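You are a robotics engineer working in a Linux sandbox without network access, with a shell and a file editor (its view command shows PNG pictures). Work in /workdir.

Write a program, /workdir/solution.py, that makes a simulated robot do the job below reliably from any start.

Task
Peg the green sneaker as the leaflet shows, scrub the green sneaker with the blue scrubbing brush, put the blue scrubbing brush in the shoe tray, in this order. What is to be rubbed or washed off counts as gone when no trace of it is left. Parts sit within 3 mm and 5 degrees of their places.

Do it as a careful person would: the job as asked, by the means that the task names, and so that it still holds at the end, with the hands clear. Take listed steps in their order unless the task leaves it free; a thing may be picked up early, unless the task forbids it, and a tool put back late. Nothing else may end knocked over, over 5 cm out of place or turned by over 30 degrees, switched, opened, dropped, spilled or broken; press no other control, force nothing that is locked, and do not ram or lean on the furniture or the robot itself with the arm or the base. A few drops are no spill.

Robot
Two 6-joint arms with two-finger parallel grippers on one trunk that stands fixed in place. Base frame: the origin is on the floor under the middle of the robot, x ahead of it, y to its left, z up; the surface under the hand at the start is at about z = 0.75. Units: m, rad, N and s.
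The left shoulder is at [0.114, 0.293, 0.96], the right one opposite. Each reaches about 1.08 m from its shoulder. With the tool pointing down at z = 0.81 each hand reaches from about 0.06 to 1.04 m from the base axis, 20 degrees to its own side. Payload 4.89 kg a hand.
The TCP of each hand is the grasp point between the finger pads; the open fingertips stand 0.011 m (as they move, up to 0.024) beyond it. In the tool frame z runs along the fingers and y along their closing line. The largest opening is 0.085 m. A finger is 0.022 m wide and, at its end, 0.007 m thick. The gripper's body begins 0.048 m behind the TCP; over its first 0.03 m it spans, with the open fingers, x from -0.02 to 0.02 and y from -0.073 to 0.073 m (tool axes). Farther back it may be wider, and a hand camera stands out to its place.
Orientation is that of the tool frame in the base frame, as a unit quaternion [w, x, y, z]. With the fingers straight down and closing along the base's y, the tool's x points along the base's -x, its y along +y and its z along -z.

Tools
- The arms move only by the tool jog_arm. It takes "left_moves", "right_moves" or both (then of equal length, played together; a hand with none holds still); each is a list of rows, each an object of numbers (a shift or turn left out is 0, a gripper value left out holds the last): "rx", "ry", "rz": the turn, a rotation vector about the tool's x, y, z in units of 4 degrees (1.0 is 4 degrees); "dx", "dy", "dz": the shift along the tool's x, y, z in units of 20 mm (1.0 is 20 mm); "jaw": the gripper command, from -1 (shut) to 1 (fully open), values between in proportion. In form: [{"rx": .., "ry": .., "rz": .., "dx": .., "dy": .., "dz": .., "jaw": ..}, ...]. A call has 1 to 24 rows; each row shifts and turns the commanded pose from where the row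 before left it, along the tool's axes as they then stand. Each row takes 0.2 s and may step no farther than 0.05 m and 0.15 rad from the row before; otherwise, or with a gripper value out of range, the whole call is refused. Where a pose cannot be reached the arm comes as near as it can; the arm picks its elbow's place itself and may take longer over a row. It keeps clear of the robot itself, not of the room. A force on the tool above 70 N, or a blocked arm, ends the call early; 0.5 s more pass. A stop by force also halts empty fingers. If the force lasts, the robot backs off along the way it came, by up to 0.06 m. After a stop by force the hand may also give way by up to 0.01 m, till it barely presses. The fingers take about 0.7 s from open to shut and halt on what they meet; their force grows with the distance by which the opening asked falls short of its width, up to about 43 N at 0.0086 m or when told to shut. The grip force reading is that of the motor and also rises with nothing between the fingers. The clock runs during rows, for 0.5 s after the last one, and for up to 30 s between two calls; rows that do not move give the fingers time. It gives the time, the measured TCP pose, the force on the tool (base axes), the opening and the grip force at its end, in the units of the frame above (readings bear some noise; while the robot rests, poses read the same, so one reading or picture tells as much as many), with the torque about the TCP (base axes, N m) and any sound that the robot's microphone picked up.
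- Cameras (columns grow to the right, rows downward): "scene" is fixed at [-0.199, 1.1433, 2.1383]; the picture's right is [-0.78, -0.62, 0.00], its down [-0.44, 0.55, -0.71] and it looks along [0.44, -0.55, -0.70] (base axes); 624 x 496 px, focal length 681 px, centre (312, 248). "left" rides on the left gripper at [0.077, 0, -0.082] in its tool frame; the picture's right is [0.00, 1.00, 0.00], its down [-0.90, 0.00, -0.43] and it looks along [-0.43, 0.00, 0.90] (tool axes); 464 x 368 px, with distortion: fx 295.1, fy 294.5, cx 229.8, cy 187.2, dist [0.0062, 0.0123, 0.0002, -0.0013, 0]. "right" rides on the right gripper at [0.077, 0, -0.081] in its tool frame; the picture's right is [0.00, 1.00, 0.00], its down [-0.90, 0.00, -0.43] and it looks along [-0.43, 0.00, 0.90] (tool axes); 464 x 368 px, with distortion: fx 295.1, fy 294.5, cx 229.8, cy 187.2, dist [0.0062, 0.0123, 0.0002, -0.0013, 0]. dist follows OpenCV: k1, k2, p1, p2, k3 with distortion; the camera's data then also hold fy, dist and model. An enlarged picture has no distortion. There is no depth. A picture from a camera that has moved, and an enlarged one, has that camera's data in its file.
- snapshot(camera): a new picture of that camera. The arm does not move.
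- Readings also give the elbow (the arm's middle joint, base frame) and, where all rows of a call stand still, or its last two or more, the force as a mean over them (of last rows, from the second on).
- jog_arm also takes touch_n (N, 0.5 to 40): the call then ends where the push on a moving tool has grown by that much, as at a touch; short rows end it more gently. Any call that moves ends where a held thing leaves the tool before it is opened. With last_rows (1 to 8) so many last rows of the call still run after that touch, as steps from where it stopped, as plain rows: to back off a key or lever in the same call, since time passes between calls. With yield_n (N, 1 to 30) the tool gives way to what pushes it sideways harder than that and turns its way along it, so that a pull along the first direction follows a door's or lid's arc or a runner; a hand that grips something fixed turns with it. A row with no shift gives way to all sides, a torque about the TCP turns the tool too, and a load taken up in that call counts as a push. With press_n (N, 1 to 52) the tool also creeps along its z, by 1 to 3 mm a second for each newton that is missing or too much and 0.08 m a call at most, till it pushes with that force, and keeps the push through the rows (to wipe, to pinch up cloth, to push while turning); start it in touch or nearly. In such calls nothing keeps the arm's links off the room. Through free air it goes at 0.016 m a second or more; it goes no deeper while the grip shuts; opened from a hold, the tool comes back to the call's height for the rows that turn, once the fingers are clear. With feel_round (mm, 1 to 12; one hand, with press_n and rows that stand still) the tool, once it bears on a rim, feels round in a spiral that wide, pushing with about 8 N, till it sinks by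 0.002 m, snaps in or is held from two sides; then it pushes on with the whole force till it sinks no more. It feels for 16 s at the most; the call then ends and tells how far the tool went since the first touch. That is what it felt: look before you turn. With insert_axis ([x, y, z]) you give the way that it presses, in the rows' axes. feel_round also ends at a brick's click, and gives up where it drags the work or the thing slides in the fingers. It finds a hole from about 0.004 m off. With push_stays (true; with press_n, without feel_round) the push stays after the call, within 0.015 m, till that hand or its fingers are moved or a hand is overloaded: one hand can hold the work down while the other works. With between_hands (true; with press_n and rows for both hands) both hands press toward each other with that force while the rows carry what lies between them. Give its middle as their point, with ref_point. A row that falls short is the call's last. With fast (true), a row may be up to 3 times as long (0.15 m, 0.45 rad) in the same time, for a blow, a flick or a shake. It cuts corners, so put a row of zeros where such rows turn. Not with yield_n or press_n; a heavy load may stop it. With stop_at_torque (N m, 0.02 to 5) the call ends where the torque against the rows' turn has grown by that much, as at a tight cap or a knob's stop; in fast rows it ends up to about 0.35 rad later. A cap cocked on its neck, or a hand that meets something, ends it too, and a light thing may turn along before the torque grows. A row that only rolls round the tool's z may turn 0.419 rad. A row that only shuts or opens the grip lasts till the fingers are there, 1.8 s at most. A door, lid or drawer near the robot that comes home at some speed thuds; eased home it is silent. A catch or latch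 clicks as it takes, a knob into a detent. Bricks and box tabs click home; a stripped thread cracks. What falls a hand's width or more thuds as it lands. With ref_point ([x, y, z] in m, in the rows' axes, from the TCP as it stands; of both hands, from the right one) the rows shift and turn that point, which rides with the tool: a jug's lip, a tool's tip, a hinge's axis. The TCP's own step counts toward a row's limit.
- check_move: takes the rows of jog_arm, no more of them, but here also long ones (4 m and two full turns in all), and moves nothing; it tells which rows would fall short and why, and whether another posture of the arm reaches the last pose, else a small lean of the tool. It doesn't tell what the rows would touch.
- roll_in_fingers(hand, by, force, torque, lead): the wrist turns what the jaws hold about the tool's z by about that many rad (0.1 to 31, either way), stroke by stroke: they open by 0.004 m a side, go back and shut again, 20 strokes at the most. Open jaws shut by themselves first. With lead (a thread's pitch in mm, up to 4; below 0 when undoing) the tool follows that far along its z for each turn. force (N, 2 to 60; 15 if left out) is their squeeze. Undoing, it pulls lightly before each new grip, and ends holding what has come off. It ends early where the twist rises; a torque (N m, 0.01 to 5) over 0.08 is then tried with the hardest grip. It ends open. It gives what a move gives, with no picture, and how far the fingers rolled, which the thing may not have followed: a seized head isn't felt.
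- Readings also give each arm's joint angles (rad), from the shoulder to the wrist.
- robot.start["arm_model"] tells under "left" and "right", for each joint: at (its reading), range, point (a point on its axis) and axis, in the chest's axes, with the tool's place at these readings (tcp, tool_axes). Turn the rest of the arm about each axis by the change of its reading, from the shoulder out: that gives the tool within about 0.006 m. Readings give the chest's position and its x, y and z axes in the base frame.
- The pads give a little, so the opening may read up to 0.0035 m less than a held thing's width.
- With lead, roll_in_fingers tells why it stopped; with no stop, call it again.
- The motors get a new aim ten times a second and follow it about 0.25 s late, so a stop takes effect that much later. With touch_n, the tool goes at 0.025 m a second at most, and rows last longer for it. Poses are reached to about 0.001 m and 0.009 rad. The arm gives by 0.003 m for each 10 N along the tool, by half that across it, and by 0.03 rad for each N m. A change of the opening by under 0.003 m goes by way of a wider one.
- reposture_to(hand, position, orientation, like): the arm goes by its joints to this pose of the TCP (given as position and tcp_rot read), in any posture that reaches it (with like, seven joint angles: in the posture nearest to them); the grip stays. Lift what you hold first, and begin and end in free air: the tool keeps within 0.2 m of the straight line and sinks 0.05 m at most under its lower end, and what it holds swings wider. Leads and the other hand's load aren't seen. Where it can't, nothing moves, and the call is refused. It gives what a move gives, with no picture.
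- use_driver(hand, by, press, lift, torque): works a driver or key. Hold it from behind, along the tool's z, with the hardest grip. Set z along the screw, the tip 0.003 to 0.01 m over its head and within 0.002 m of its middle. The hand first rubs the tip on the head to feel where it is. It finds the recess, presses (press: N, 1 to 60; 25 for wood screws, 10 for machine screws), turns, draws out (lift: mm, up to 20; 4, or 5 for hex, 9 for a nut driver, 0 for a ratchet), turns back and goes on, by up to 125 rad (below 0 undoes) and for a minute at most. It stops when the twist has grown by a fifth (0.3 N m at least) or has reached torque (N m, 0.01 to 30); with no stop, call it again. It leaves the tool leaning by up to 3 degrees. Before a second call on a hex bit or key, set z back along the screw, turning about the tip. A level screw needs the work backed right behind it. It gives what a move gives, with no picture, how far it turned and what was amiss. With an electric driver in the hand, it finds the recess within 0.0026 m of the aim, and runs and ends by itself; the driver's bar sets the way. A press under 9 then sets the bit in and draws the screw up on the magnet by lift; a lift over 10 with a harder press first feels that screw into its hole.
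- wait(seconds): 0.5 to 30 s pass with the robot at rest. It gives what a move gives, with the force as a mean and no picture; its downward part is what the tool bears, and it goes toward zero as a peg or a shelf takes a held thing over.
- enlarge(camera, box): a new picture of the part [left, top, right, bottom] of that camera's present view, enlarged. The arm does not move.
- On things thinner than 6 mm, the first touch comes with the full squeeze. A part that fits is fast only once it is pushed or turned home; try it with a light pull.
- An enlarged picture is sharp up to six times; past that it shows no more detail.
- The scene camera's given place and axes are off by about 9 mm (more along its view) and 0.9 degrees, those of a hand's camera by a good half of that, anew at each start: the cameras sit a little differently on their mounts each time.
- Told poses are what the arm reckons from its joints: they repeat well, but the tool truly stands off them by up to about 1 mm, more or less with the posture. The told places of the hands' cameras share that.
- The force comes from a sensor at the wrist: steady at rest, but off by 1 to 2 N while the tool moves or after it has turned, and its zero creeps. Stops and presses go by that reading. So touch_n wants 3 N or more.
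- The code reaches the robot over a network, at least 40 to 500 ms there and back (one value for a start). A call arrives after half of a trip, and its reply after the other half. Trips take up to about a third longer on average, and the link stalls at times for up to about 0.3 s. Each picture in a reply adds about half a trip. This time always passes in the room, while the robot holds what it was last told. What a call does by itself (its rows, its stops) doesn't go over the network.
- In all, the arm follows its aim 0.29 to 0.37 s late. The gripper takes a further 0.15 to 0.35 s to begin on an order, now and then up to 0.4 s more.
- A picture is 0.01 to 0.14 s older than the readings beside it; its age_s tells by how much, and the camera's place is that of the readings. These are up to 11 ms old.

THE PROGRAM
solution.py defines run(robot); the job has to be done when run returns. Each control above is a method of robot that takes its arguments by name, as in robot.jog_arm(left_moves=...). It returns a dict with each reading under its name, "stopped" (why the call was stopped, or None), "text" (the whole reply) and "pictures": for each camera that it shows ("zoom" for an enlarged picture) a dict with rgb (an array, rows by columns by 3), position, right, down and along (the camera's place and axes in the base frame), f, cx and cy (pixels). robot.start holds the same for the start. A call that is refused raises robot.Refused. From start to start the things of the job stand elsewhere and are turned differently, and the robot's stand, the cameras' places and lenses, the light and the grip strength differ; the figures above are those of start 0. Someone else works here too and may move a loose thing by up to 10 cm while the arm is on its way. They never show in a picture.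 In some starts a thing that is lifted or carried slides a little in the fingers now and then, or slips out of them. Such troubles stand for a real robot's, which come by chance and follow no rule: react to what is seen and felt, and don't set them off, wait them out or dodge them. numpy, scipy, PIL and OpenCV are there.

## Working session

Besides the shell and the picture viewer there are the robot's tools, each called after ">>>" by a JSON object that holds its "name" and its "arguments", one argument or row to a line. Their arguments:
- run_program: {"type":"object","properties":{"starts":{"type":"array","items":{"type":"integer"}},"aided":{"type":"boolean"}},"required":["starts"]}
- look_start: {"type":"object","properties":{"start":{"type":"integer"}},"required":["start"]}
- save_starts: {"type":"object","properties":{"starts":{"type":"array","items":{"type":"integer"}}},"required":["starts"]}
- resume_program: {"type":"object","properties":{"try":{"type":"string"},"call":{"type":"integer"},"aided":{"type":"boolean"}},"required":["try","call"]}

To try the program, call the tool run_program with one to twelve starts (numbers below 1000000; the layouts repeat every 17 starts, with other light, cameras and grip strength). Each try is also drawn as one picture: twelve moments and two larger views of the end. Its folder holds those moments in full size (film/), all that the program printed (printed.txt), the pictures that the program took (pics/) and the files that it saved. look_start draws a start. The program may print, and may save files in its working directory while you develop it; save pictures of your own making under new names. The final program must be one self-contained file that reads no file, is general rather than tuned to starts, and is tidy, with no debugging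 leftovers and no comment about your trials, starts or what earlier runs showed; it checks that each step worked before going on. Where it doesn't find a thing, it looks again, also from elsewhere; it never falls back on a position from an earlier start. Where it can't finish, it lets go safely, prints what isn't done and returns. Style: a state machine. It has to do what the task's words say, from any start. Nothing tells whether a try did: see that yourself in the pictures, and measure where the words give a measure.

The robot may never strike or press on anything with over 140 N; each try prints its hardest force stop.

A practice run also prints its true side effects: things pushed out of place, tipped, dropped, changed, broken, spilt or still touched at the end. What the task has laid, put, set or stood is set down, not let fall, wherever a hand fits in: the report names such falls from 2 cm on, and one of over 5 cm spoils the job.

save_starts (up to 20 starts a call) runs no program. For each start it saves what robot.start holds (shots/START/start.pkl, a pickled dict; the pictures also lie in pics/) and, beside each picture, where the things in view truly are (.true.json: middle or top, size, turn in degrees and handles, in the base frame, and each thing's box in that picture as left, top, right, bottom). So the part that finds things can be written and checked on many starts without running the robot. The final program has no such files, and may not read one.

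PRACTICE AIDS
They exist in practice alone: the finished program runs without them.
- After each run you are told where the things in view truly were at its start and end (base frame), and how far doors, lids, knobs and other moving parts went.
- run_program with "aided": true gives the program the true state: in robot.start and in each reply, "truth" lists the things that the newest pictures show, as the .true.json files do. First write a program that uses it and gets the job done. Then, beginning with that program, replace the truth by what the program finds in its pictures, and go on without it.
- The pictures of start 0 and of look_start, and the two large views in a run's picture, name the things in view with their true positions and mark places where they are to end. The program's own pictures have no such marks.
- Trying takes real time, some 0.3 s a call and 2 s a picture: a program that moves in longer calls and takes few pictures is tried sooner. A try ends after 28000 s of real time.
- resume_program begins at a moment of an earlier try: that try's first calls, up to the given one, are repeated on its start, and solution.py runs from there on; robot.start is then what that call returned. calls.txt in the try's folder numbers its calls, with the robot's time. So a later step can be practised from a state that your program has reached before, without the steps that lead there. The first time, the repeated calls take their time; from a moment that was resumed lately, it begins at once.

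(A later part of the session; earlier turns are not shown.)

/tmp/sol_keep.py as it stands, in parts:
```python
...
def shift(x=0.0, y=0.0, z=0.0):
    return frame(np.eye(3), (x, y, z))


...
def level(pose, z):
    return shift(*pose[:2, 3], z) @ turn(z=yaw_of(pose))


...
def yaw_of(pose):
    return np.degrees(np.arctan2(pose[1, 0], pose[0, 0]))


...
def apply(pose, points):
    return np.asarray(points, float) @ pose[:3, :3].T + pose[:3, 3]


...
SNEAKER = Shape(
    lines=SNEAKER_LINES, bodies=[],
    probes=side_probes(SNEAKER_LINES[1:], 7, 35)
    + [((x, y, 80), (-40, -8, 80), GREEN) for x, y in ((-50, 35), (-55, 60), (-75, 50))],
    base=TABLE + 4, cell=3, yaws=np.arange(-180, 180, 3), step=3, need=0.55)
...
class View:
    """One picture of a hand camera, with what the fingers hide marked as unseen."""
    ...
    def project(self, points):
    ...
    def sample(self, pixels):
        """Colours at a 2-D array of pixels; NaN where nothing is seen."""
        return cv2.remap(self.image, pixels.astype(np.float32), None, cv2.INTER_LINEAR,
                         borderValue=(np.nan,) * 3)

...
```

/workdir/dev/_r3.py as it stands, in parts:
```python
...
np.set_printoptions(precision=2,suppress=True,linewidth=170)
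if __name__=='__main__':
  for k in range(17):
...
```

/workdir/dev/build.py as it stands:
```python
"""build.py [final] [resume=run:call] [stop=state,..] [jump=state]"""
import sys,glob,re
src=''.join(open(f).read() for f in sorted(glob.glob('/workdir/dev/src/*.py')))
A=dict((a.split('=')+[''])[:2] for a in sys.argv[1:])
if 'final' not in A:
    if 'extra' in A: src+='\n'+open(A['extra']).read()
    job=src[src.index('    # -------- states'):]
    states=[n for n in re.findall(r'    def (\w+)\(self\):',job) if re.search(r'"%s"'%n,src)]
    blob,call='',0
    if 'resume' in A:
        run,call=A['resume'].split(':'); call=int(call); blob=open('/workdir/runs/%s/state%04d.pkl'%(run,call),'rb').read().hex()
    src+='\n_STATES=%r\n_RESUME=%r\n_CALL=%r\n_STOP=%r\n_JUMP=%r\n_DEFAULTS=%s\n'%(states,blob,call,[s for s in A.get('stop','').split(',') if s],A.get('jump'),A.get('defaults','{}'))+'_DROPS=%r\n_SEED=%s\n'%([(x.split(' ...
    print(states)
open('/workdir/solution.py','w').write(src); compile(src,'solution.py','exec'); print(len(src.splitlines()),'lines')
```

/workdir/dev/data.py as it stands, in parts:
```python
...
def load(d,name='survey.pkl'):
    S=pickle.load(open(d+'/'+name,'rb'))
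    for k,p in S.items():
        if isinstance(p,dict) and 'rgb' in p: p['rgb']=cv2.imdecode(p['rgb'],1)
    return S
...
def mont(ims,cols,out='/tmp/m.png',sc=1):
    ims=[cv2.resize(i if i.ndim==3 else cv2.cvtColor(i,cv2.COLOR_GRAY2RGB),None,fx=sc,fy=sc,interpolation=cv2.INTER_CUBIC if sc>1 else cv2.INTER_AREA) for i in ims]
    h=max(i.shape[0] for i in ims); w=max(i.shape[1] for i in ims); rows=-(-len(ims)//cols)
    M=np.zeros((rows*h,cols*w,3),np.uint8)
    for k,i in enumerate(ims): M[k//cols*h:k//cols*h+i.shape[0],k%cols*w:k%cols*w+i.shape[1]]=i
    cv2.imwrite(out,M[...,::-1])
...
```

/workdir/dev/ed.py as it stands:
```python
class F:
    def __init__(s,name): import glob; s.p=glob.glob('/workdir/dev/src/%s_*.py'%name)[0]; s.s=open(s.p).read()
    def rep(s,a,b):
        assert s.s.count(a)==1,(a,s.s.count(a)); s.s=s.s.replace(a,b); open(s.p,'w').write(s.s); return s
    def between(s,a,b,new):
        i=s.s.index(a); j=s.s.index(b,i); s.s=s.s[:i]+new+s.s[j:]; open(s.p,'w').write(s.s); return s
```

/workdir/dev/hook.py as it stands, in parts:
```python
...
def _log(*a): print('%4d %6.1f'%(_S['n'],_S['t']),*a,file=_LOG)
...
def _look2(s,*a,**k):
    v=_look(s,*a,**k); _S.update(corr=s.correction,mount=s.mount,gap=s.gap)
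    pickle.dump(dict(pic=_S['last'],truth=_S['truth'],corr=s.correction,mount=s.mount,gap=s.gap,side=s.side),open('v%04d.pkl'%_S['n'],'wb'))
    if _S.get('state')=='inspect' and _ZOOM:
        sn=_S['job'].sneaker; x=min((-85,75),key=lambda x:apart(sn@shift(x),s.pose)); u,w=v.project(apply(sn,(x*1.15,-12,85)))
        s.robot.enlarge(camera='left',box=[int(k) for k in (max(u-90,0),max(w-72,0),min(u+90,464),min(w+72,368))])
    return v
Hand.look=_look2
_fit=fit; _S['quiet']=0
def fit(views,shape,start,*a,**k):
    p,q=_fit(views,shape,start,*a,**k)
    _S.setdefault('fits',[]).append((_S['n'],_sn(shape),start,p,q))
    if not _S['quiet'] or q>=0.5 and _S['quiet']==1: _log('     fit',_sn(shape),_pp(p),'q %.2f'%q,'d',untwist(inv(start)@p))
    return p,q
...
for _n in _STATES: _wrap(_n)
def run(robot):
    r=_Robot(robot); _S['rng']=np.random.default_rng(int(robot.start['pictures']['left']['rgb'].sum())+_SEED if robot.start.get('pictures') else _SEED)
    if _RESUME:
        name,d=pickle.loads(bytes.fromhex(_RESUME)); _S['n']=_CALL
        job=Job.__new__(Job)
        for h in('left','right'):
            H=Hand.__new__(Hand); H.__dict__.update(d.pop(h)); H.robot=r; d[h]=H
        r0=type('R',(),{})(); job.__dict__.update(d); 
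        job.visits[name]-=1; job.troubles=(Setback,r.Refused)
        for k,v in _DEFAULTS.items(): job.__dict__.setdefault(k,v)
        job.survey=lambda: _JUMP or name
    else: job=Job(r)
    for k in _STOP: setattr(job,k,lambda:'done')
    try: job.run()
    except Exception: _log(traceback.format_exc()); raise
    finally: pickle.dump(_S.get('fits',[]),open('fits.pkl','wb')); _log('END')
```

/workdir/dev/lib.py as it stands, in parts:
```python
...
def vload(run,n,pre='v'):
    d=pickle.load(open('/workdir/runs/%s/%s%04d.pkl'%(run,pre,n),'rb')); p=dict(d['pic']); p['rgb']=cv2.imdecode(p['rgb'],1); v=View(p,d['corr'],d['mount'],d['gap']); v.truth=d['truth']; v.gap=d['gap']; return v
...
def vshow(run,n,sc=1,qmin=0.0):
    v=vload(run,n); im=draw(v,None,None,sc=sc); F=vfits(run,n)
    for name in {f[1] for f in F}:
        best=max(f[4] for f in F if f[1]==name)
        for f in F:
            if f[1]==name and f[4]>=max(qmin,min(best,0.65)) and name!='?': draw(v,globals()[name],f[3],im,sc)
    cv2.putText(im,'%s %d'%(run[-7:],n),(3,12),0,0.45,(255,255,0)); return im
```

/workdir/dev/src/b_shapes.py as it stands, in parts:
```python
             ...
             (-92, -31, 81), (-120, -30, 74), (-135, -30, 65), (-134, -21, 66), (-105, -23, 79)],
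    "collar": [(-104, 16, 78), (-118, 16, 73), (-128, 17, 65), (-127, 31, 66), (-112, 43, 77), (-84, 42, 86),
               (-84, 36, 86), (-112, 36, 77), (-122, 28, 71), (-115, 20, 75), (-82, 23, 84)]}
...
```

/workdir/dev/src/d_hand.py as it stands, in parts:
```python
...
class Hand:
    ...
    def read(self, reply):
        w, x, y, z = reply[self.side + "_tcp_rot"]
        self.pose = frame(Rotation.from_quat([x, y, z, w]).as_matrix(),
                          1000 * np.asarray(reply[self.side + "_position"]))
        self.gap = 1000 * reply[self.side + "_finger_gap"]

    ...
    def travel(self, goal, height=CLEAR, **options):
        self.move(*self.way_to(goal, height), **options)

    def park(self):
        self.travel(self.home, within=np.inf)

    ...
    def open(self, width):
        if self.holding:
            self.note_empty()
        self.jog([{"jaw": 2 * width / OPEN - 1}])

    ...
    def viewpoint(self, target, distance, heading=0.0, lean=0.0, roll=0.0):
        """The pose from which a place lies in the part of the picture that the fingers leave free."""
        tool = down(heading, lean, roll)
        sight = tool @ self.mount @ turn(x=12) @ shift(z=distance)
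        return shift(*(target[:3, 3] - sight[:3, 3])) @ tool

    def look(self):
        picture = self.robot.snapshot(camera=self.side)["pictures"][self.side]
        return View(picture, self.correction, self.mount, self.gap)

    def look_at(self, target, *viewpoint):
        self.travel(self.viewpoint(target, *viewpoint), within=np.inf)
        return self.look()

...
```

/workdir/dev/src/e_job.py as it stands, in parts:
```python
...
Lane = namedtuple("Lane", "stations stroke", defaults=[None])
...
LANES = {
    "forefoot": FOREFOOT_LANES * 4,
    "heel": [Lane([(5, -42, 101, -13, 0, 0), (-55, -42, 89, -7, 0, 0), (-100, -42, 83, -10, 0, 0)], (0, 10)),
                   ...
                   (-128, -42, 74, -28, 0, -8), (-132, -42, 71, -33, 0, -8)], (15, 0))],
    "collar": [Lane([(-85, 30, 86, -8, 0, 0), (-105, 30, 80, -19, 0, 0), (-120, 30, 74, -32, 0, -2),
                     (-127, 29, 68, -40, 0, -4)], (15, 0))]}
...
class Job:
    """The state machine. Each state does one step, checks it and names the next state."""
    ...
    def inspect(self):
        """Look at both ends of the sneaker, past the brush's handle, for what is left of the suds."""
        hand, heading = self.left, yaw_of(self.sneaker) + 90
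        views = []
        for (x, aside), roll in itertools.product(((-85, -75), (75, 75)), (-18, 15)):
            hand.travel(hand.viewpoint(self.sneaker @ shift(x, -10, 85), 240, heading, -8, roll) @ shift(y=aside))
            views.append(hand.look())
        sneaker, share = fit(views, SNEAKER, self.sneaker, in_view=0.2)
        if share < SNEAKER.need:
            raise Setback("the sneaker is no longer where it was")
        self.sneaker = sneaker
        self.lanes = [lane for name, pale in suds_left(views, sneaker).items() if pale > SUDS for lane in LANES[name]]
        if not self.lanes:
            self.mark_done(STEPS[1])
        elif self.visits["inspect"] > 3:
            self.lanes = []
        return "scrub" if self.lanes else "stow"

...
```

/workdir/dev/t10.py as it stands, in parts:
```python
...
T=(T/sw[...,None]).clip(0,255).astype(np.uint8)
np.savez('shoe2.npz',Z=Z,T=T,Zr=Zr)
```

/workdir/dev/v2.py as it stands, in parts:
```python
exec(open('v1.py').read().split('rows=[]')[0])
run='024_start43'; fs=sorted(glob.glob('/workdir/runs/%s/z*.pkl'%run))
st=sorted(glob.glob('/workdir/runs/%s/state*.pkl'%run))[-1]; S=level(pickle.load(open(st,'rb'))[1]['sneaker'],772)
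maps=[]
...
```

```bash
cd /workdir/dev; python - <<'E'
exec(open('/workdir/dev/ed.py').read())
d=F('d')
d.rep('''    def look_at(self''','''    def look_closely(self, target):
        """An enlarged picture of what lies round a place."""
        view, half = self.look(), np.array([100, 80])
        middle = np.clip(view.project(target[:3, 3]), half, view.rgb.shape[1::-1] - half)
        reply = self.robot.enlarge(camera=self.side, box=np.r_[middle - half, middle + half].astype(int).tolist())
        return View(reply["pictures"]["zoom"], self.correction, self.mount, self.gap)

    def look_at(self''')
e=F('e')
e.rep('''        for (x, aside), roll in itertools.product(((-85, -75), (75, 75)), (-18, 15)):
            hand.travel(hand.viewpoint(self.sneaker @ shift(x, -10, 85), 240, heading, -8, roll) @ shift(y=aside))
            views.append(hand.look())
''','''        for (x, y, aside), roll in itertools.product(((-85, -3, -80), (70, -25, 80)), (-18, 15)):
            target = self.sneaker @ shift(x, y, 85)
            hand.travel(hand.viewpoint(target, 240, heading, 0, roll) @ shift(y=aside))
            views.append(hand.look_closely(target))
''')
s=open('hook.py').read()
a=s.index("    if _S.get('state')=='inspect' and _ZOOM:"); b=s.index("    return v\n",a)
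s=s[:a]+s[b:]
s=s.replace("def run(robot):\n    r=_Robot","""def _final(job):
    H=job.left; sn=job.sneaker; _log('FINAL LOOK')
    for x,roll in((-80,12),(0,0),(85,-12)):
        T=sn@shift(x,-15,88); H.travel(H.viewpoint(T,215,yaw_of(sn)+90,-14,roll),within=np.inf); H.look_closely(T)
    H.park()
def run(robot):
    r=_Robot""").replace("    try: job.run()\n","    try:\n        job.run()\n        if _ZOOM and not job.undone: _final(job)\n")
open('hook.py','w').write(s)
E
cat > om.py <<'E'
"""om.py RUN.. [from=N] : ortho maps of the sneaker from the zooms"""
from lib import *
Z=np.load('shoe2.npz')['Z']-754; k=3
xs,ys=np.meshgrid(np.arange(-146,146,1/k),np.arange(62,-72,-1/k))
G=np.dstack([xs,ys,cv2.remap(Z.astype(np.float32),(xs+155).astype(np.float32),(90-ys).astype(np.float32),cv2.INTER_LINEAR)])
def maps(run,lo=0,hi=1e9):
    out=[]
    sts=sorted(glob.glob('/workdir/runs/%s/state*.pkl'%run))
    for f in sorted(glob.glob('/workdir/runs/%s/z*.pkl'%run)):
        n=int(f[-8:-4])
        if not lo<=n<=hi: continue
        S=level(pickle.load(open([s for s in sts if int(s[-8:-4])<n][-1],'rb'))[1]['sneaker'],772)
        v=vload(run,n,'z'); p,q=fit([v],SNEAKER,S,in_view=0.2)
        out.append((n,q,v.sample(v.project(apply(p,G)))))
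    return out
def blend(ms):
    A=np.array([m[2] for m in ms]); blue=A[...,2]>1.12*A[...,0]; blue&=A[...,2]>1.02*A[...,1]
    for a,b in zip(A,blue): a[cv2.dilate(b.astype(np.uint8),np.ones((7,7)))>0]=np.nan
    pale=(A[...,0]+A[...,2])/2/A[...,1]; i=np.nanargmin(np.where(np.isnan(pale),9,pale),0)
    return np.take_along_axis(A,i[None,...,None],0)[0]
def show(c):
    rgb=(np.nan_to_num(c)**2*255).astype(np.uint8); pale=np.nan_to_num((c[...,0]+c[...,2])/2/c[...,1]); pale=cv2.GaussianBlur(pale,(0,0),1.5)
    base=np.median(pale[(abs(xs+62)<8)&(abs(ys-40)<8)]); br=cv2.GaussianBlur(np.nan_to_num(c[...,2]/(c[...,0]+1e-6)),(0,0),2); b0=np.median(br[(abs(xs+100)<15)&(abs(ys-2)<5)])
    heat=np.where(pale<0.9,(pale-base+0.02)/0.14,(br-b0+0.01)/0.06)
    return [rgb,cv2.applyColorMap(np.clip(heat*255,0,255).astype(np.uint8),cv2.COLORMAP_TURBO)[...,::-1].copy()]
if __name__=='__main__':
    ims=[]
    for a in sys.argv[1:]:
        run,*r=a.split(':'); ms=maps(run,*map(int,r)); print(a,[(m[0],round(m[1],2)) for m in ms]); im=show(blend(ms)); cv2.putText(im[0],a,(5,15),0,0.5,(255,255,0)); ims+=im
    mont(ims,2)
E
cat > x/groove.py <<'E'
_L=[Lane([(-45,-22,89,-7,-8,0),(-100,-22,81,-10,-8,0),(-120,-22,76,-18,-8,0)],(0,10))]
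_ho=Job.hand_over
def _hand_over(s):
    s.lanes=list(_L); s.visits['inspect']=5
    return _ho(s)
Job.hand_over=lambda self:_hand_over(self)
E
python build.py resume=029_start36:207 extra=x/groove.py stop=stow; python om.py 029_start20 029_start43
```

```text
['survey', 'check_bars', 'take_bar', 'set_bar', 'retrieve_bar', 'check_sneaker', 'retrieve_sneaker', 'take_sneaker', 'lay_sneaker', 'check_pegs', 'take_peg', 'set_peg', 'retrieve_peg', 'stand_peg', 'take_brush', 'hand_over', 'retrieve_brush', 'scrub', 'inspect', 'stow', 'check_tray']
1400 lines
029_start20 [(285, np.float64(0.94)), (288, 0.0), (291, np.float64(0.95)), (294, np.float64(0.71))]
029_start43 [(350, np.float64(0.94)), (353, 0.0), (356, np.float64(0.96)), (359, np.float64(0.67))]
```

View /tmp/m.png

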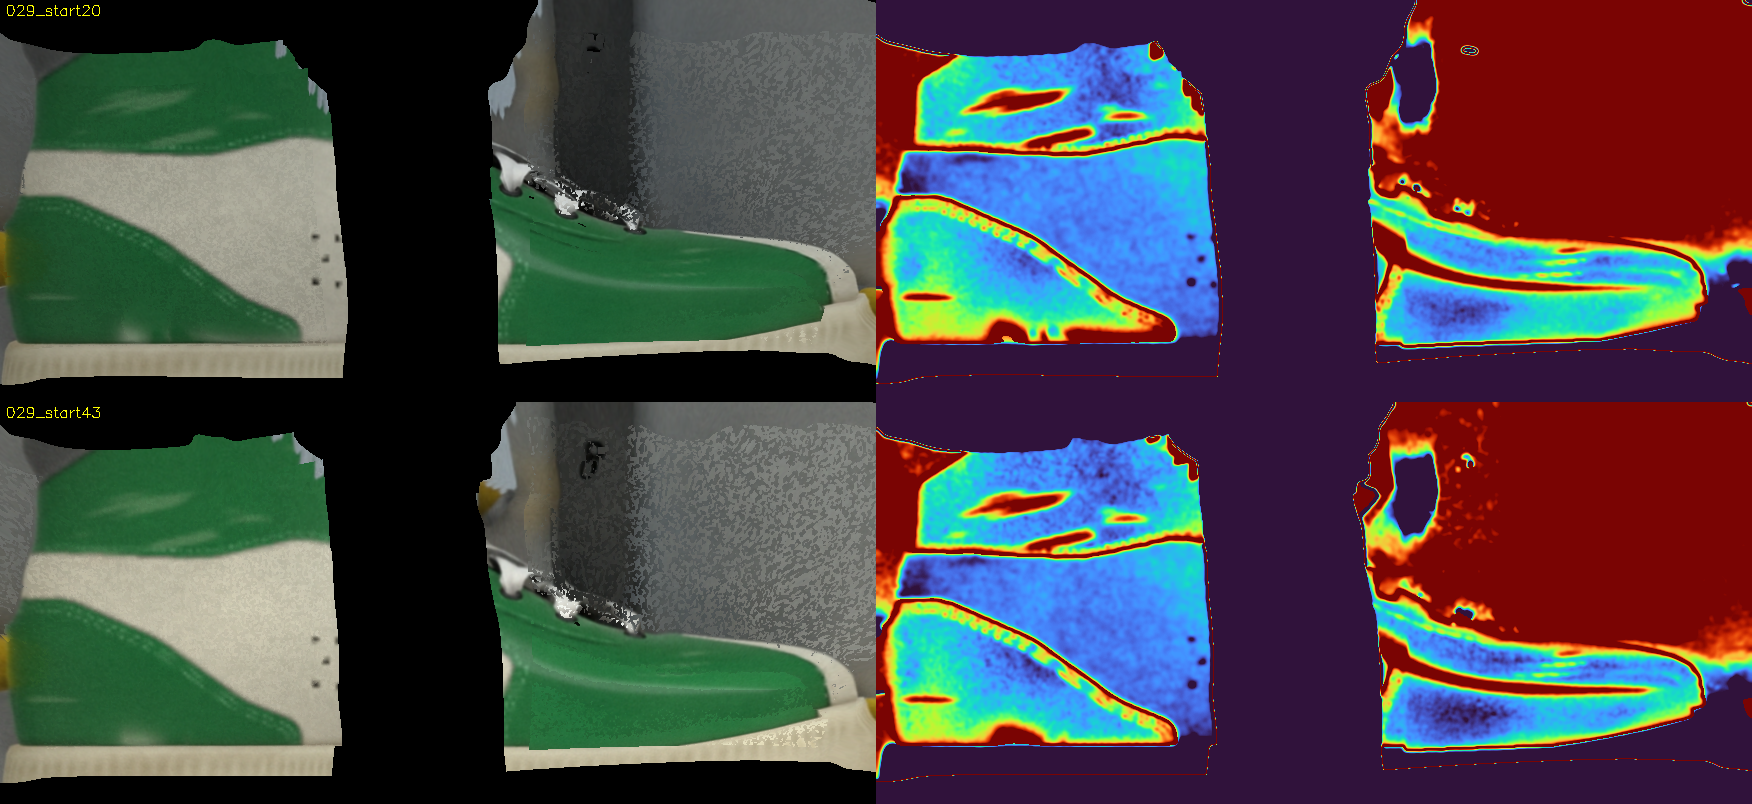

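>>> {"name": "resume_program", "arguments": {
  "try": "029_start36",
  "call": 207,
  "aided": true
}}

```text
start 36: the program ran to its end; ended at 379 s after 39 calls; force stops 0; side effects: none; picture: runs/031_start36/film.png
truly, at the start (base frame, m): scrubbing cradle middle [0.656, -0.026, 0.779], turned -92.0 degrees; rest bar middle [0.831, 0.07, 0.763], turned 0.0 degrees; rest bar middle [0.885, 0.07, 0.763], turned 0.0 degrees; holding peg middle [0.937, 0.135, 0.802], turned -90.0 degrees; holding peg middle [0.937, 0.07, 0.802], turned -90.0 degrees; holding peg middle [0.937, 0.005, 0.802], turned -90.0 degrees; green sneaker middle [0.71, 0.296, 0.804], turned 0.0 degrees; blue scrubbing brush middle [0.609, -0.554, 0.765], turned -101.0 degrees; new stud middle [0.628, 0.473, 0.776], turned -90.0 degrees
truly, at the end (base frame, m): scrubbing cradle middle [0.656, -0.026, 0.779], turned -92.0 degrees; rest bar middle [0.654, -0.077, 0.763], turned 88.0 degrees; holding peg middle [0.701, -0.032, 0.801], turned 49.0 degrees; holding peg middle [0.596, -0.188, 0.8], turned 13.0 degrees; holding peg middle [0.638, 0.138, 0.8], turned -163.0 degrees; green sneaker middle [0.654, -0.026, 0.822], turned -92.0 degrees; blue scrubbing brush middle [0.708, 0.296, 0.767], turned 180.0 degrees; shoe tray top [0.709, 0.297, 0.754], turned -90.0 degrees; shoe tray middle [0.709, 0.297, 0.756], turned -90.0 degrees; right red sneaker middle [0.785, -0.396, 0.801], turned -41.0 degrees; soap pump middle [0.749, -0.648, 0.912], slid to -0.0 (shut 0.0, open 0.01); pump top middle [0.748, -0.644, 0.823], turned -90.0 degrees
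truly, parts that move: soap pump slides from 0 (shut) to 10 (open) mm: -0 at the start, -0 to -0 on the way, -0 at the end; white cleaner spray button slides from 0 (shut) to 4 (open) mm: -0 at the start, -0 to -0 on the way, -0 at the end
Not done: scrubbing the sneaker; putting the brush in the tray
```

```bash
cd /workdir/dev; W=170 ./lg 031_start36 207 260; python om.py 031_start36
```

```text
 207 0.0 STATE hand_over
 208 311.0 jog r 3 [ 606.1 -563.4 814.5] F [0.3,0.5,-0.9] M [-0.09,0.04,-0.02] gap 0.022 37.8 
 209 315.9 jog r 21 [ 528.5 -329.6 1039.2] F [-0.6,0.2,-0.3] M [0.0,-0.07,0.08] gap 0.022 37.3 
 210 320.2 jog r 17 [ 528.8 -329.6 1038.8] F [0.0,-1.5,1.5] M [-0.42,0.19,0.03] gap 0.0224 37.4 
 211 321.7 jog l 1 0.6470588235294117 [ 660.1 419.1 1068.6] F [2.2,3.7,1.4] M [-0.44,0.23,0.09] gap 0.0704 0.0 
 212 326.2 jog l 19 [ 590.7 -205.5 1085.4] F [1.7,5.2,6.1] M [0.58,0.18,-0.32] gap 0.0704 0.2 
 213 326.2 fit BRUSH_DOWN (541.7 -336.0 1038.5 | yaw -179.9 tilt 69.8) q 0.70 d [-2.1 1. -1.2 -0.2 -0. 0.4]
 213 326.2 fit BRUSH_DOWN (540.7 -337.8 1037.8 | yaw 179.7 tilt 70.0) q 0.74 d [-6.4 1. -0.1 0. 11.7 0.1]
 213 326.2 fit BRUSH_DOWN (539.8 -334.0 1039.3 | yaw -170.8 tilt 69.9) q 0.45 d [ 4.8 1.1 -0.5 -0.4 -1.9 -0.9]
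 213 326.2 fit BRUSH_DOWN (542.3 -336.1 1038.7 | yaw 180.0 tilt 70.2) q 0.70 d [ 9.3 1.2 -1.2 0.2 -0.2 0.5]
 213 326.2 fit BRUSH_DOWN (541.5 -338.3 1037.8 | yaw 179.7 tilt 70.5) q 0.72 d [ 4.7 1.1 -0.4 0.5 11.7 0.1]
 213 326.2 fit BRUSH_DOWN (547.1 -332.9 1039.9 | yaw -170.1 tilt 70.4) q 0.43 d [ 9.5 1.3 -0.9 0.1 -1.3 -0.2]
 213 326.2 fit BRUSH_DOWN (537.7 -335.5 1038.1 | yaw 179.7 tilt 68.4) q 0.69 d [-10. 0.5 -0.8 -1.6 -0.3 -0.1]
 213 326.2 fit BRUSH_DOWN (537.9 -337.4 1037.5 | yaw 170.2 tilt 69.6) q 0.63 d [-15.6 0.5 -0.5 -0.7 1.6 -0.1]
 213 326.2 fit BRUSH_DOWN (536.9 -334.9 1038.8 | yaw -178.2 tilt 69.4) q 0.63 d [-4.1 0.9 -1. -0.5 -9.8 -0.6]
 214 328.0 jog l 4 [ 608.9 -272.3 1060.9] F [1.6,4.6,5.6] M [0.57,0.13,-0.28] gap 0.0704 0.0 
 215 329.9 jog l 6 {'touch_n': 4} [ 615.4 -299.2 1050.9] F [-0.4,0.4,0.2] M [0.02,0.0,0.05] gap 0.0704 0.1 
 216 332.0 jog l 1 -1.0 [ 615.6 -299.1 1050.9] F [0.0,-0.1,-0.2] M [-0.08,-0.09,-0.04] gap 0.0468 37.8 
 217 333.5 jog r 1 0.17647058823529416 [ 528.3 -330.3 1038.8] F [-0.1,-1.3,1.6] M [-0.35,0.18,0.02] gap 0.05 0.1 
 218 334.8 jog r 3 [ 528.1 -395.8 1015. ] F [0.2,-1.5,1.9] M [-0.4,0.17,0.07] gap 0.05 0.1 
 219 337.9 jog l 12 [ 600.3 -49.9 1030.8] F [0.5,-1.7,-3.6] M [0.28,0.08,-0.05] gap 0.0468 37.7 
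 220 340.0 jog r 24 [ 513.7 -398.2 1032.7] F [0.1,-1.0,-0.8] M [-0.03,0.12,0.14] gap 0.05 0.0 
 221 343.8 jog r 15 [ 480. -400.8 1080.1] F [-1.1,0.1,-0.9] M [0.04,-0.14,0.07] gap 0.05 0.0 
 221 343.8 STATE scrub
 222 345.6 jog l 5 [621.4 27.8 925.6] F [0.5,-2.4,-2.8] M [0.31,-0.02,0.05] gap 0.0468 37.6 
 223 345.6 in_hand BRUSH_DOWN (558.6 24.8 872.2 | yaw 178.8 tilt 14.3) q 0.80 of 10 slid [-6.1 -1.2 -3.2 -0.6 5.1 -0.6]
 224 347.0 jog l 2 [621.6 24.7 906.6] F [0.5,-2.3,-2.6] M [0.3,-0.01,0.08] gap 0.0468 37.5 
 225 348.1 jog l 8 {'touch_n': 3} [622.4 24.6 904.9] F [0.6,0.3,0.3] M [0.0,0.01,-0.01] gap 0.0468 37.1 row 3 (left touch 
 226 353.6 jog l 24 {'press_n': 3.0} [626.2 83. 892.5] F [-0.7,-0.2,3.8] M [0.05,0.2,0.01] gap 0.0468 37.8 
 227 356.5 jog l 11 {'press_n': 3.0} [626.6 96.3 889.3] F [-0.2,3.8,2.6] M [0.04,0.03,-0.12] gap 0.0468 37.5 
 228 357.6 jog l 2 [617.5 103.3 910.6] F [-0.2,0.1,-0.8] M [-0.03,-0.1,0.0] gap 0.0468 37.7 
 228 357.6 STATE inspect
 229 359.2 jog l 4 [ 674.2 27.6 1024.6] F [-0.4,2.1,0.0] M [-0.3,-0.13,0.05] gap 0.0468 37.9 
 232 361.1 jog l 5 [671.3 -58.8 982. ] F [0.0,1.4,-1.9] M [-0.15,-0.02,-0.02] gap 0.0468 38.1 
 235 363.1 jog l 5 [652.7 25.6 976.1] F [-0.4,1.8,0.0] M [-0.27,-0.13,0.04] gap 0.0468 37.8 
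 238 365.0 jog l 5 [ 648.8 -57.9 1023.6] F [-0.4,1.4,-2.4] M [-0.11,-0.08,-0.04] gap 0.0468 37.3 
 240 365.0 fit SNEAKER (654.3 -26.0 771.4 | yaw -92.2 tilt 0.1) q 0.83 d [-0.6 -0.3 -0.1 -0. 0.1 0.1]
 240 365.0 SUDS {'forefoot': 0.311,'heel': 0.226,'collar': 0.31} (654.3 -26.0 771.4 | yaw -92.2 tilt 0.1) in cradle [-0.4 -2.2 21.9 -0.2 0. -0.4]
 241 370.2 jog l 21 [786.4 297.3 825.1] F [-0.3,0.5,-0.5] M [-0.08,-0.06,-0.02] gap 0.0468 37.8 
 242 372.8 jog l 10 {'touch_n': 3.5} [786.1 297.3 792.8] F [0.1,-0.1,1.0] M [-0.01,-0.06,0.0] gap 0.0468 37.3 row 10 (left touch 
 243 374.3 jog l 1 0.4305882352941177 [786. 297.3 792.8] F [0.2,0.4,-0.6] M [-0.06,-0.01,-0.01] gap 0.0608 0.1 
 244 375.8 jog l 4 [785.6 297.3 842.8] F [0.1,0.0,-0.9] M [0.0,-0.02,-0.01] gap 0.0608 0.0 
 245 376.7 jog r 1 [ 480. -400.8 1079.9] F [-0.8,0.1,-0.9] M [0.02,-0.09,0.07] gap 0.05 0.1 
 246 379.4 jog l 10 [ 518. 330.1 1078.8] F [0.2,0.8,-1.0] M [-0.11,0.01,-0.02] gap 0.0608 0.0 
 246 379.4 END
031_start36 [(231, np.float64(0.89)), (234, np.float64(0.83)), (237, np.float64(0.8)), (240, np.float64(0.79))]
```

View /tmp/m.png

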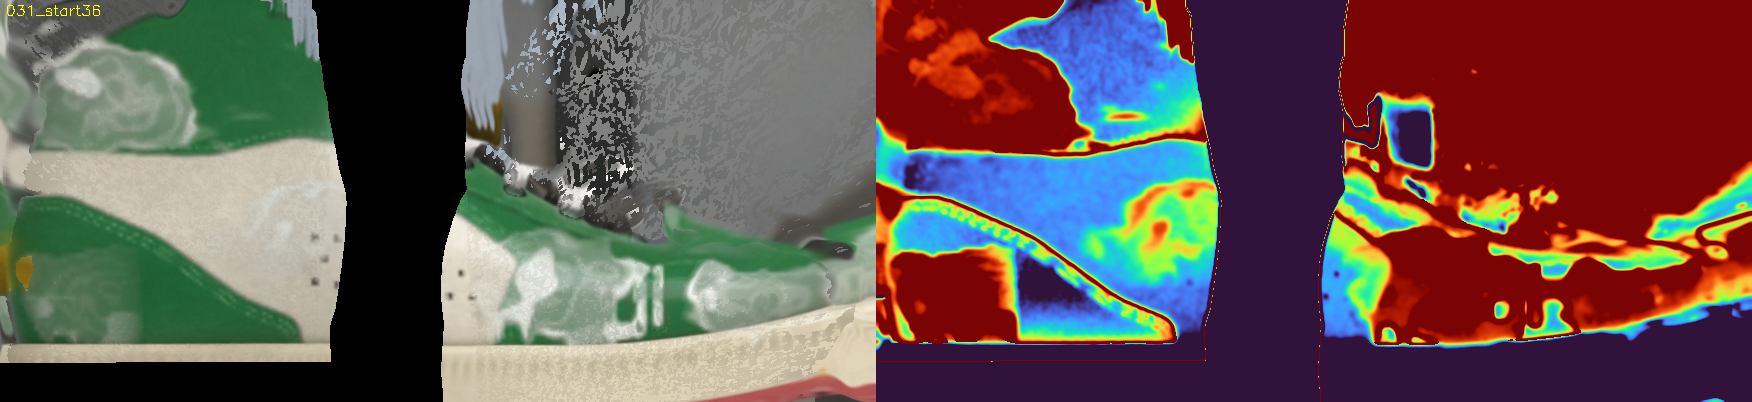

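```bash
cd /workdir/dev; python - <<'E'
exec(open('/workdir/dev/ed.py').read())
e=F('e')
e.rep('''    "collar": [''','''    "groove": [Lane([(-45, -22, 89, -7, -8, 0), (-95, -22, 82, -11, -8, 0), (-106, -22, 79, -17, -8, 0),
                     (-124, -22, 73, -28, -8, 0), (-106, -22, 79, -17, -8, 0)], (0, 10))],
    "collar": [''')
e.rep('FOREFOOT_LANES * 4','FOREFOOT_LANES * 5')
b=F('b')
b.rep('''    "collar": [(-104''','''    "groove": [(-54, -49.5, 83), (-100, -49.5, 77), (-120, -49.5, 72), (-132, -49, 65)],
    "collar": [(-104''')
E
python build.py resume=029_start36:207; ./py <<'E'
mont([vshow('031_start36',213,2,0.73),vshow('031_start36',223,2,0.79)],2)
E
```

```text
['survey', 'check_bars', 'take_bar', 'set_bar', 'retrieve_bar', 'check_sneaker', 'retrieve_sneaker', 'take_sneaker', 'lay_sneaker', 'check_pegs', 'take_peg', 'set_peg', 'retrieve_peg', 'stand_peg', 'take_brush', 'hand_over', 'retrieve_brush', 'scrub', 'inspect', 'stow', 'check_tray']
1396 lines
```

View /tmp/m.png

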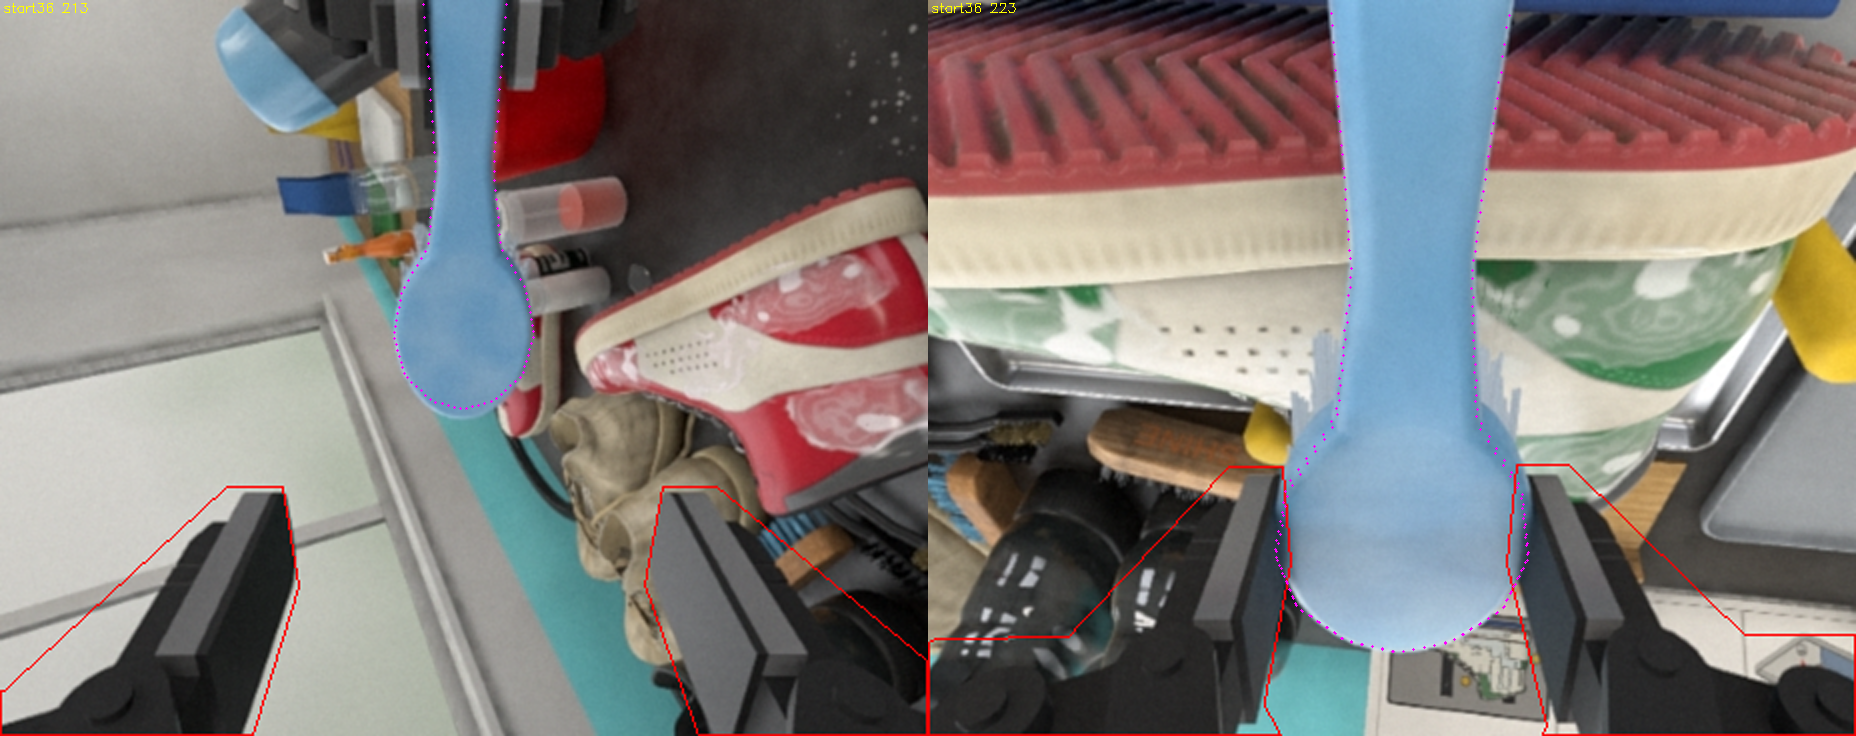

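>>> {"name": "resume_program", "arguments": {
  "try": "029_start36",
  "call": 207,
  "aided": true
}}

```text
start 36: the program ran to its end; ended at 499 s after 108 calls; force stops 0; side effects: none; picture: runs/032_start36/film.png
truly, at the start (base frame, m): scrubbing cradle middle [0.656, -0.026, 0.779], turned -92.0 degrees; rest bar middle [0.831, 0.07, 0.763], turned 0.0 degrees; rest bar middle [0.885, 0.07, 0.763], turned 0.0 degrees; holding peg middle [0.937, 0.135, 0.802], turned -90.0 degrees; holding peg middle [0.937, 0.07, 0.802], turned -90.0 degrees; holding peg middle [0.937, 0.005, 0.802], turned -90.0 degrees; green sneaker middle [0.71, 0.296, 0.804], turned 0.0 degrees; blue scrubbing brush middle [0.609, -0.554, 0.765], turned -101.0 degrees; new stud middle [0.628, 0.473, 0.776], turned -90.0 degrees
truly, at the end (base frame, m): scrubbing cradle middle [0.656, -0.026, 0.779], turned -92.0 degrees; rest bar middle [0.654, -0.077, 0.763], turned 88.0 degrees; rest bar middle [0.659, 0.074, 0.763], turned 88.0 degrees; holding peg middle [0.701, -0.032, 0.801], turned 49.0 degrees; holding peg middle [0.596, -0.188, 0.8], turned 13.0 degrees; holding peg middle [0.638, 0.138, 0.8], turned -163.0 degrees; green sneaker middle [0.654, -0.025, 0.822], turned -93.0 degrees; blue scrubbing brush middle [0.708, 0.301, 0.767], turned 179.0 degrees; shoe tray top [0.709, 0.297, 0.754], turned -90.0 degrees; shoe tray middle [0.709, 0.297, 0.756], turned -90.0 degrees; right red sneaker middle [0.785, -0.396, 0.801], turned -41.0 degrees; soap pump middle [0.749, -0.648, 0.912], slid to -0.0 (shut 0.0, open 0.01); pump top middle [0.748, -0.644, 0.823], turned -90.0 degrees
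truly, parts that move: soap pump slides from 0 (shut) to 10 (open) mm: -0 at the start, -0 to -0 on the way, -0 at the end; white cleaner spray button slides from 0 (shut) to 4 (open) mm: -0 at the start, -0 to -0 on the way, -0 at the end
Setback in scrub: the left hand can't get where it has to
Setback in scrub: the left hand can't get where it has to
Setback in scrub: the left hand can't get where it has to
Setback in scrub: the left hand can't get where it has to
Setback in scrub: the left hand can't get where it has to
Not done: scrubbing the sneaker; putting the brush in the tray
```

```bash
cd /workdir/dev; W=170 ./lg 032_start36 221 320 | grep -v " fit " | head -75
```

```text
 221 343.6 jog r 15 [ 479.9 -399.6 1079.6] F [-0.6,0.4,-0.4] M [-0.02,-0.06,0.07] gap 0.05 0.0 
 221 343.6 STATE scrub
 222 345.5 jog l 6 [ 608.1 -187.7 917.3] F [1.1,-2.0,-5.6] M [0.67,0.05,0.05] gap 0.0472 38.0 
 223 345.5 in_hand BRUSH_DOWN (536.0 -161.9 877.5 | yaw 175.2 tilt 29.0) q 0.82 of 10 slid [-4.6 -1.5 -7.8 -0.7 7.1 -0.5]
 224 346.9 jog l 2 [ 607.7 -179.3 900.3] F [1.4,-2.2,-5.1] M [0.67,0.09,0.07] gap 0.0472 37.1 
 225 348.5 jog l 8 {'touch_n': 3} [ 607.7 -176. 894.9] F [-0.2,-0.8,0.3] M [0.08,-0.02,0.01] gap 0.0472 37.5 row 5 (left touch 
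 226 352.4 jog l 16 {'press_n': 3.0} [610.6 -12.8 911.2] F [-2.1,-0.5,6.8] M [0.06,0.04,0.08] gap 0.0472 37.5 
 227 353.5 jog l 2 [604.9 -7.1 932.9] F [-0.8,0.5,1.6] M [-0.04,-0.1,0.02] gap 0.0472 37.4 
 228 355.7 jog l 8 [ 621.3 -183.2 933. ] F [0.2,1.0,-0.3] M [-0.09,0.01,0.0] gap 0.0472 37.4 
 229 356.7 jog l 1 [ 621.5 -185.5 913.1] F [-0.4,0.5,-0.1] M [-0.06,-0.07,-0.03] gap 0.0472 37.2 
 230 356.7 in_hand BRUSH_DOWN (543.7 -165.6 881.4 | yaw 179.0 tilt 27.5) q 0.96 of 10 slid [-0.4 -0.2 -1. 0.1 0.9 -0.3]
 231 358.1 jog l 2 [ 621.4 -180.5 899.4] F [-0.2,0.1,0.1] M [-0.03,-0.05,-0.02] gap 0.0472 37.8 
 232 359.8 jog l 8 {'touch_n': 3} [ 619.1 -176.1 891.8] F [0.0,-0.2,0.9] M [-0.02,-0.03,-0.02] gap 0.0472 37.0 row 6 (left touch 
 233 363.5 jog l 15 {'press_n': 3.0} [648.7 -15.4 905.5] F [-0.2,1.1,1.6] M [-0.15,-0.08,0.01] gap 0.0472 37.9 
 234 364.6 jog l 2 [646.3 -12.1 930.1] F [-0.4,1.3,1.4] M [-0.19,-0.1,0.01] gap 0.0472 37.7 
 235 366.9 jog l 8 [ 608.7 -187.4 916.3] F [-0.2,0.0,0.2] M [0.0,-0.01,-0.02] gap 0.0472 37.6 
 236 366.9 in_hand BRUSH_DOWN (537.2 -162.9 876.1 | yaw 175.2 tilt 27.9) q 0.92 of 10 slid [-0.4 0. 0.9 0.6 -0.6 -0.5]
 237 368.3 jog l 2 [ 607.9 -178.9 902.5] F [0.1,-1.0,0.2] M [0.11,0.01,0.03] gap 0.0472 37.6 
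 238 370.0 jog l 8 {'touch_n': 3} [ 608. -174.9 894.8] F [0.2,0.1,0.1] M [0.01,0.0,0.0] gap 0.0472 37.4 row 6 (left touch 
 239 373.9 jog l 16 {'press_n': 3.0} [609.8 -12.5 911.2] F [-0.3,-0.6,5.8] M [-0.13,0.06,0.02] gap 0.0472 37.5 
 240 375.0 jog l 2 [603.8 -5.7 933.1] F [0.0,1.4,1.9] M [-0.12,0.0,-0.01] gap 0.0468 37.1 
 241 377.3 jog l 8 [ 621. -180.4 933.9] F [-0.1,1.1,-0.3] M [-0.12,-0.05,-0.03] gap 0.0468 37.1 
 242 378.3 jog l 1 [ 620.5 -182.3 923. ] F [-0.2,1.2,-0.3] M [-0.12,-0.06,-0.02] gap 0.0468 37.7 
 243 379.2 jog l 1 [ 620.8 -183.4 919.6] F [-0.4,0.8,-0.2] M [-0.08,-0.07,-0.04] gap 0.0468 37.1 
 243 379.2 SETBACK the left hand can't get where it has to
 244 380.1 jog r 1 [ 479.6 -399.8 1080. ] F [-1.0,0.0,-0.4] M [0.03,-0.11,0.08] gap 0.05 0.0 
 245 381.0 jog l 1 [ 620.8 -183.1 919.6] F [0.1,1.1,-0.3] M [-0.11,-0.02,-0.01] gap 0.0468 37.6 
 245 381.0 STATE scrub
 246 382.1 jog l 3 [ 619.7 -181.6 934.3] F [-0.1,1.0,-0.8] M [-0.06,-0.05,-0.03] gap 0.0468 37.6 
 247 383.0 jog l 2 [ 619.6 -181.6 934.4] F [-0.2,0.9,-0.8] M [-0.05,-0.06,-0.03] gap 0.0468 37.1 
 248 384.0 jog l 1 [ 620.3 -183.2 923.4] F [-0.4,1.2,-0.2] M [-0.15,-0.07,-0.03] gap 0.0468 37.4 
 249 384.9 jog l 1 [ 620.4 -183.1 919. ] F [0.2,0.3,0.0] M [-0.05,0.01,0.02] gap 0.0468 37.5 
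 249 384.9 SETBACK the left hand can't get where it has to
 250 385.9 jog r 1 [ 479.6 -399.8 1080. ] F [-0.8,0.3,-0.9] M [0.01,-0.09,0.08] gap 0.05 0.0 
 251 386.8 jog l 1 [ 620.4 -183.1 918.9] F [-0.3,0.9,-0.2] M [-0.12,-0.06,-0.02] gap 0.0468 37.4 
 252 387.9 jog l 24 [ 619.5 -181.2 934.3] F [-0.2,0.8,-0.8] M [-0.06,-0.05,-0.03] gap 0.0468 37.3 
 253 393.4 jog l 24 [785.1 297.2 876.7] F [-0.4,1.0,1.3] M [-0.12,-0.02,0.0] gap 0.0468 37.0 
 254 394.5 jog l 2 [785. 297.1 826.9] F [-0.6,1.1,1.3] M [-0.15,-0.06,-0.02] gap 0.0468 37.4 
 255 397.2 jog l 11 {'touch_n': 3.5} [785.6 297.2 794.9] F [0.4,-0.3,1.2] M [0.04,0.01,0.02] gap 0.0468 37.6 row 11 (left touch 
 256 398.8 jog l 1 0.4305882352941177 [784.7 297.4 794.9] F [0.1,0.1,-0.2] M [-0.01,0.0,0.01] gap 0.0604 0.2 
 257 400.3 jog l 4 [784.8 297.3 844.8] F [0.4,-0.2,-0.7] M [0.02,0.03,0.0] gap 0.0604 0.0 
 258 401.6 jog l 3 [784.8 297.3 884.5] F [-0.5,-0.2,-0.2] M [0.03,-0.09,0.01] gap 0.0604 0.0 
 258 401.6 STATE retrieve_brush
 259 402.5 jog r 1 [ 479.6 -399.8 1080. ] F [-0.7,0.1,-0.5] M [0.02,-0.08,0.06] gap 0.05 0.1 
 260 404.9 jog l 9 [ 519.1 329.5 1079.2] F [0.5,0.5,-0.7] M [-0.06,0.05,0.02] gap 0.0604 0.0 
 261 407.0 jog l 7 [ 797.9 296.6 1057.3] F [-0.3,1.2,-0.1] M [-0.21,-0.07,0.03] gap 0.0604 0.1 
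 262 407.0 askew 10 1.4s
 263 411.2 jog l 10 [ 688.2 378.8 1035.2] F [2.0,1.9,1.4] M [-0.14,0.2,-0.06] gap 0.0604 0.1 
 264 411.2 bristles_up False
 266 413.0 jog l 1 0.6470588235294117 [ 688.3 378.5 1035.1] F [1.7,2.2,1.4] M [-0.17,0.16,-0.04] gap 0.0704 0.0 
 267 416.1 jog l 12 [784.8 300. 875.3] F [-0.2,-0.2,0.7] M [0.06,-0.02,0.04] gap 0.0704 0.1 
 268 417.4 jog l 3 [785.1 300. 831.1] F [-0.3,-0.3,0.7] M [0.05,-0.01,0.04] gap 0.0704 0.0 
 269 419.7 jog l 8 {'touch_n': 5} [784.7 300.3 795.8] F [0.2,-0.6,0.0] M [0.09,0.04,0.01] gap 0.0704 0.0 
 270 421.9 jog l 1 -1.0 [784.6 300.3 795.9] F [0.2,0.0,0.2] M [0.0,0.03,-0.02] gap 0.048 37.0 
 270 421.9 STATE scrub
 271 426.7 jog l 20 [ 624.2 -178.1 935.4] F [0.6,-0.4,-2.9] M [0.22,0.07,0.02] gap 0.048 37.5 
 272 427.6 jog l 1 [ 622.6 -181.1 923.7] F [0.1,0.1,-3.3] M [0.17,-0.02,-0.04] gap 0.048 37.6 
 273 428.5 jog l 1 [ 621.5 -183. 921. ] F [0.4,0.0,-2.8] M [0.15,0.04,-0.01] gap 0.048 37.1 
 274 429.4 jog l 1 [ 621.6 -184.2 918. ] F [0.1,-0.5,-3.2] M [0.27,0.0,-0.01] gap 0.048 37.9 
 274 429.4 SETBACK the left hand can't get where it has to
 275 430.2 jog r 1 [ 479.4 -399.9 1080.1] F [-0.4,-0.1,-0.9] M [0.04,-0.05,0.07] gap 0.05 0.0 
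 276 431.1 jog l 1 [ 621.5 -184. 917.7] F [0.2,-0.2,-2.7] M [0.18,0.02,-0.02] gap 0.048 37.4 
 276 431.1 STATE scrub
 277 432.2 jog l 3 [ 619.7 -181.7 934.1] F [0.3,-0.2,-3.6] M [0.24,0.0,-0.03] gap 0.048 37.7 
 278 433.1 jog l 2 [ 619.7 -181.7 934.1] F [0.3,-0.4,-3.2] M [0.23,0.01,-0.03] gap 0.048 37.6 
 279 434.1 jog l 1 [ 620.2 -184.3 923.8] F [0.2,-0.2,-2.6] M [0.18,0.0,-0.02] gap 0.048 37.2 
 280 435.1 jog l 1 [ 619.9 -184.6 919.3] F [0.2,-0.2,-2.7] M [0.18,0.0,-0.02] gap 0.048 37.8 
 280 435.1 SETBACK the left hand can't get where it has to
 281 435.9 jog r 1 [ 479.3 -399.9 1080.1] F [-0.4,0.4,-0.8] M [0.0,-0.03,0.07] gap 0.05 0.1 
 282 436.8 jog l 1 [ 620.1 -184.6 919.3] F [0.6,-0.1,-2.5] M [0.16,0.05,0.02] gap 0.048 37.7 
 283 437.9 jog l 24 [ 618.6 -183.2 933.3] F [0.5,-0.1,-2.7] M [0.17,0.04,-0.03] gap 0.048 37.9 
 284 443.4 jog l 24 [785.3 297.5 876.2] F [-0.2,-0.6,-1.1] M [0.08,-0.06,0.02] gap 0.048 37.4 
 285 444.5 jog l 2 [786.4 297.3 826.2] F [0.3,-0.8,-1.1] M [0.12,0.02,0.03] gap 0.048 37.9 
 286 447.0 jog l 11 {'touch_n': 3.5} [786.4 297.5 800.5] F [0.1,0.1,1.1] M [-0.04,-0.02,-0.01] gap 0.048 37.3 row 9 (left touch 
 287 448.3 jog l 1 0.45882352941176463 [786.4 297.5 800.4] F [-0.4,0.4,0.0] M [-0.07,-0.08,-0.02] gap 0.0624 0.0 
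```

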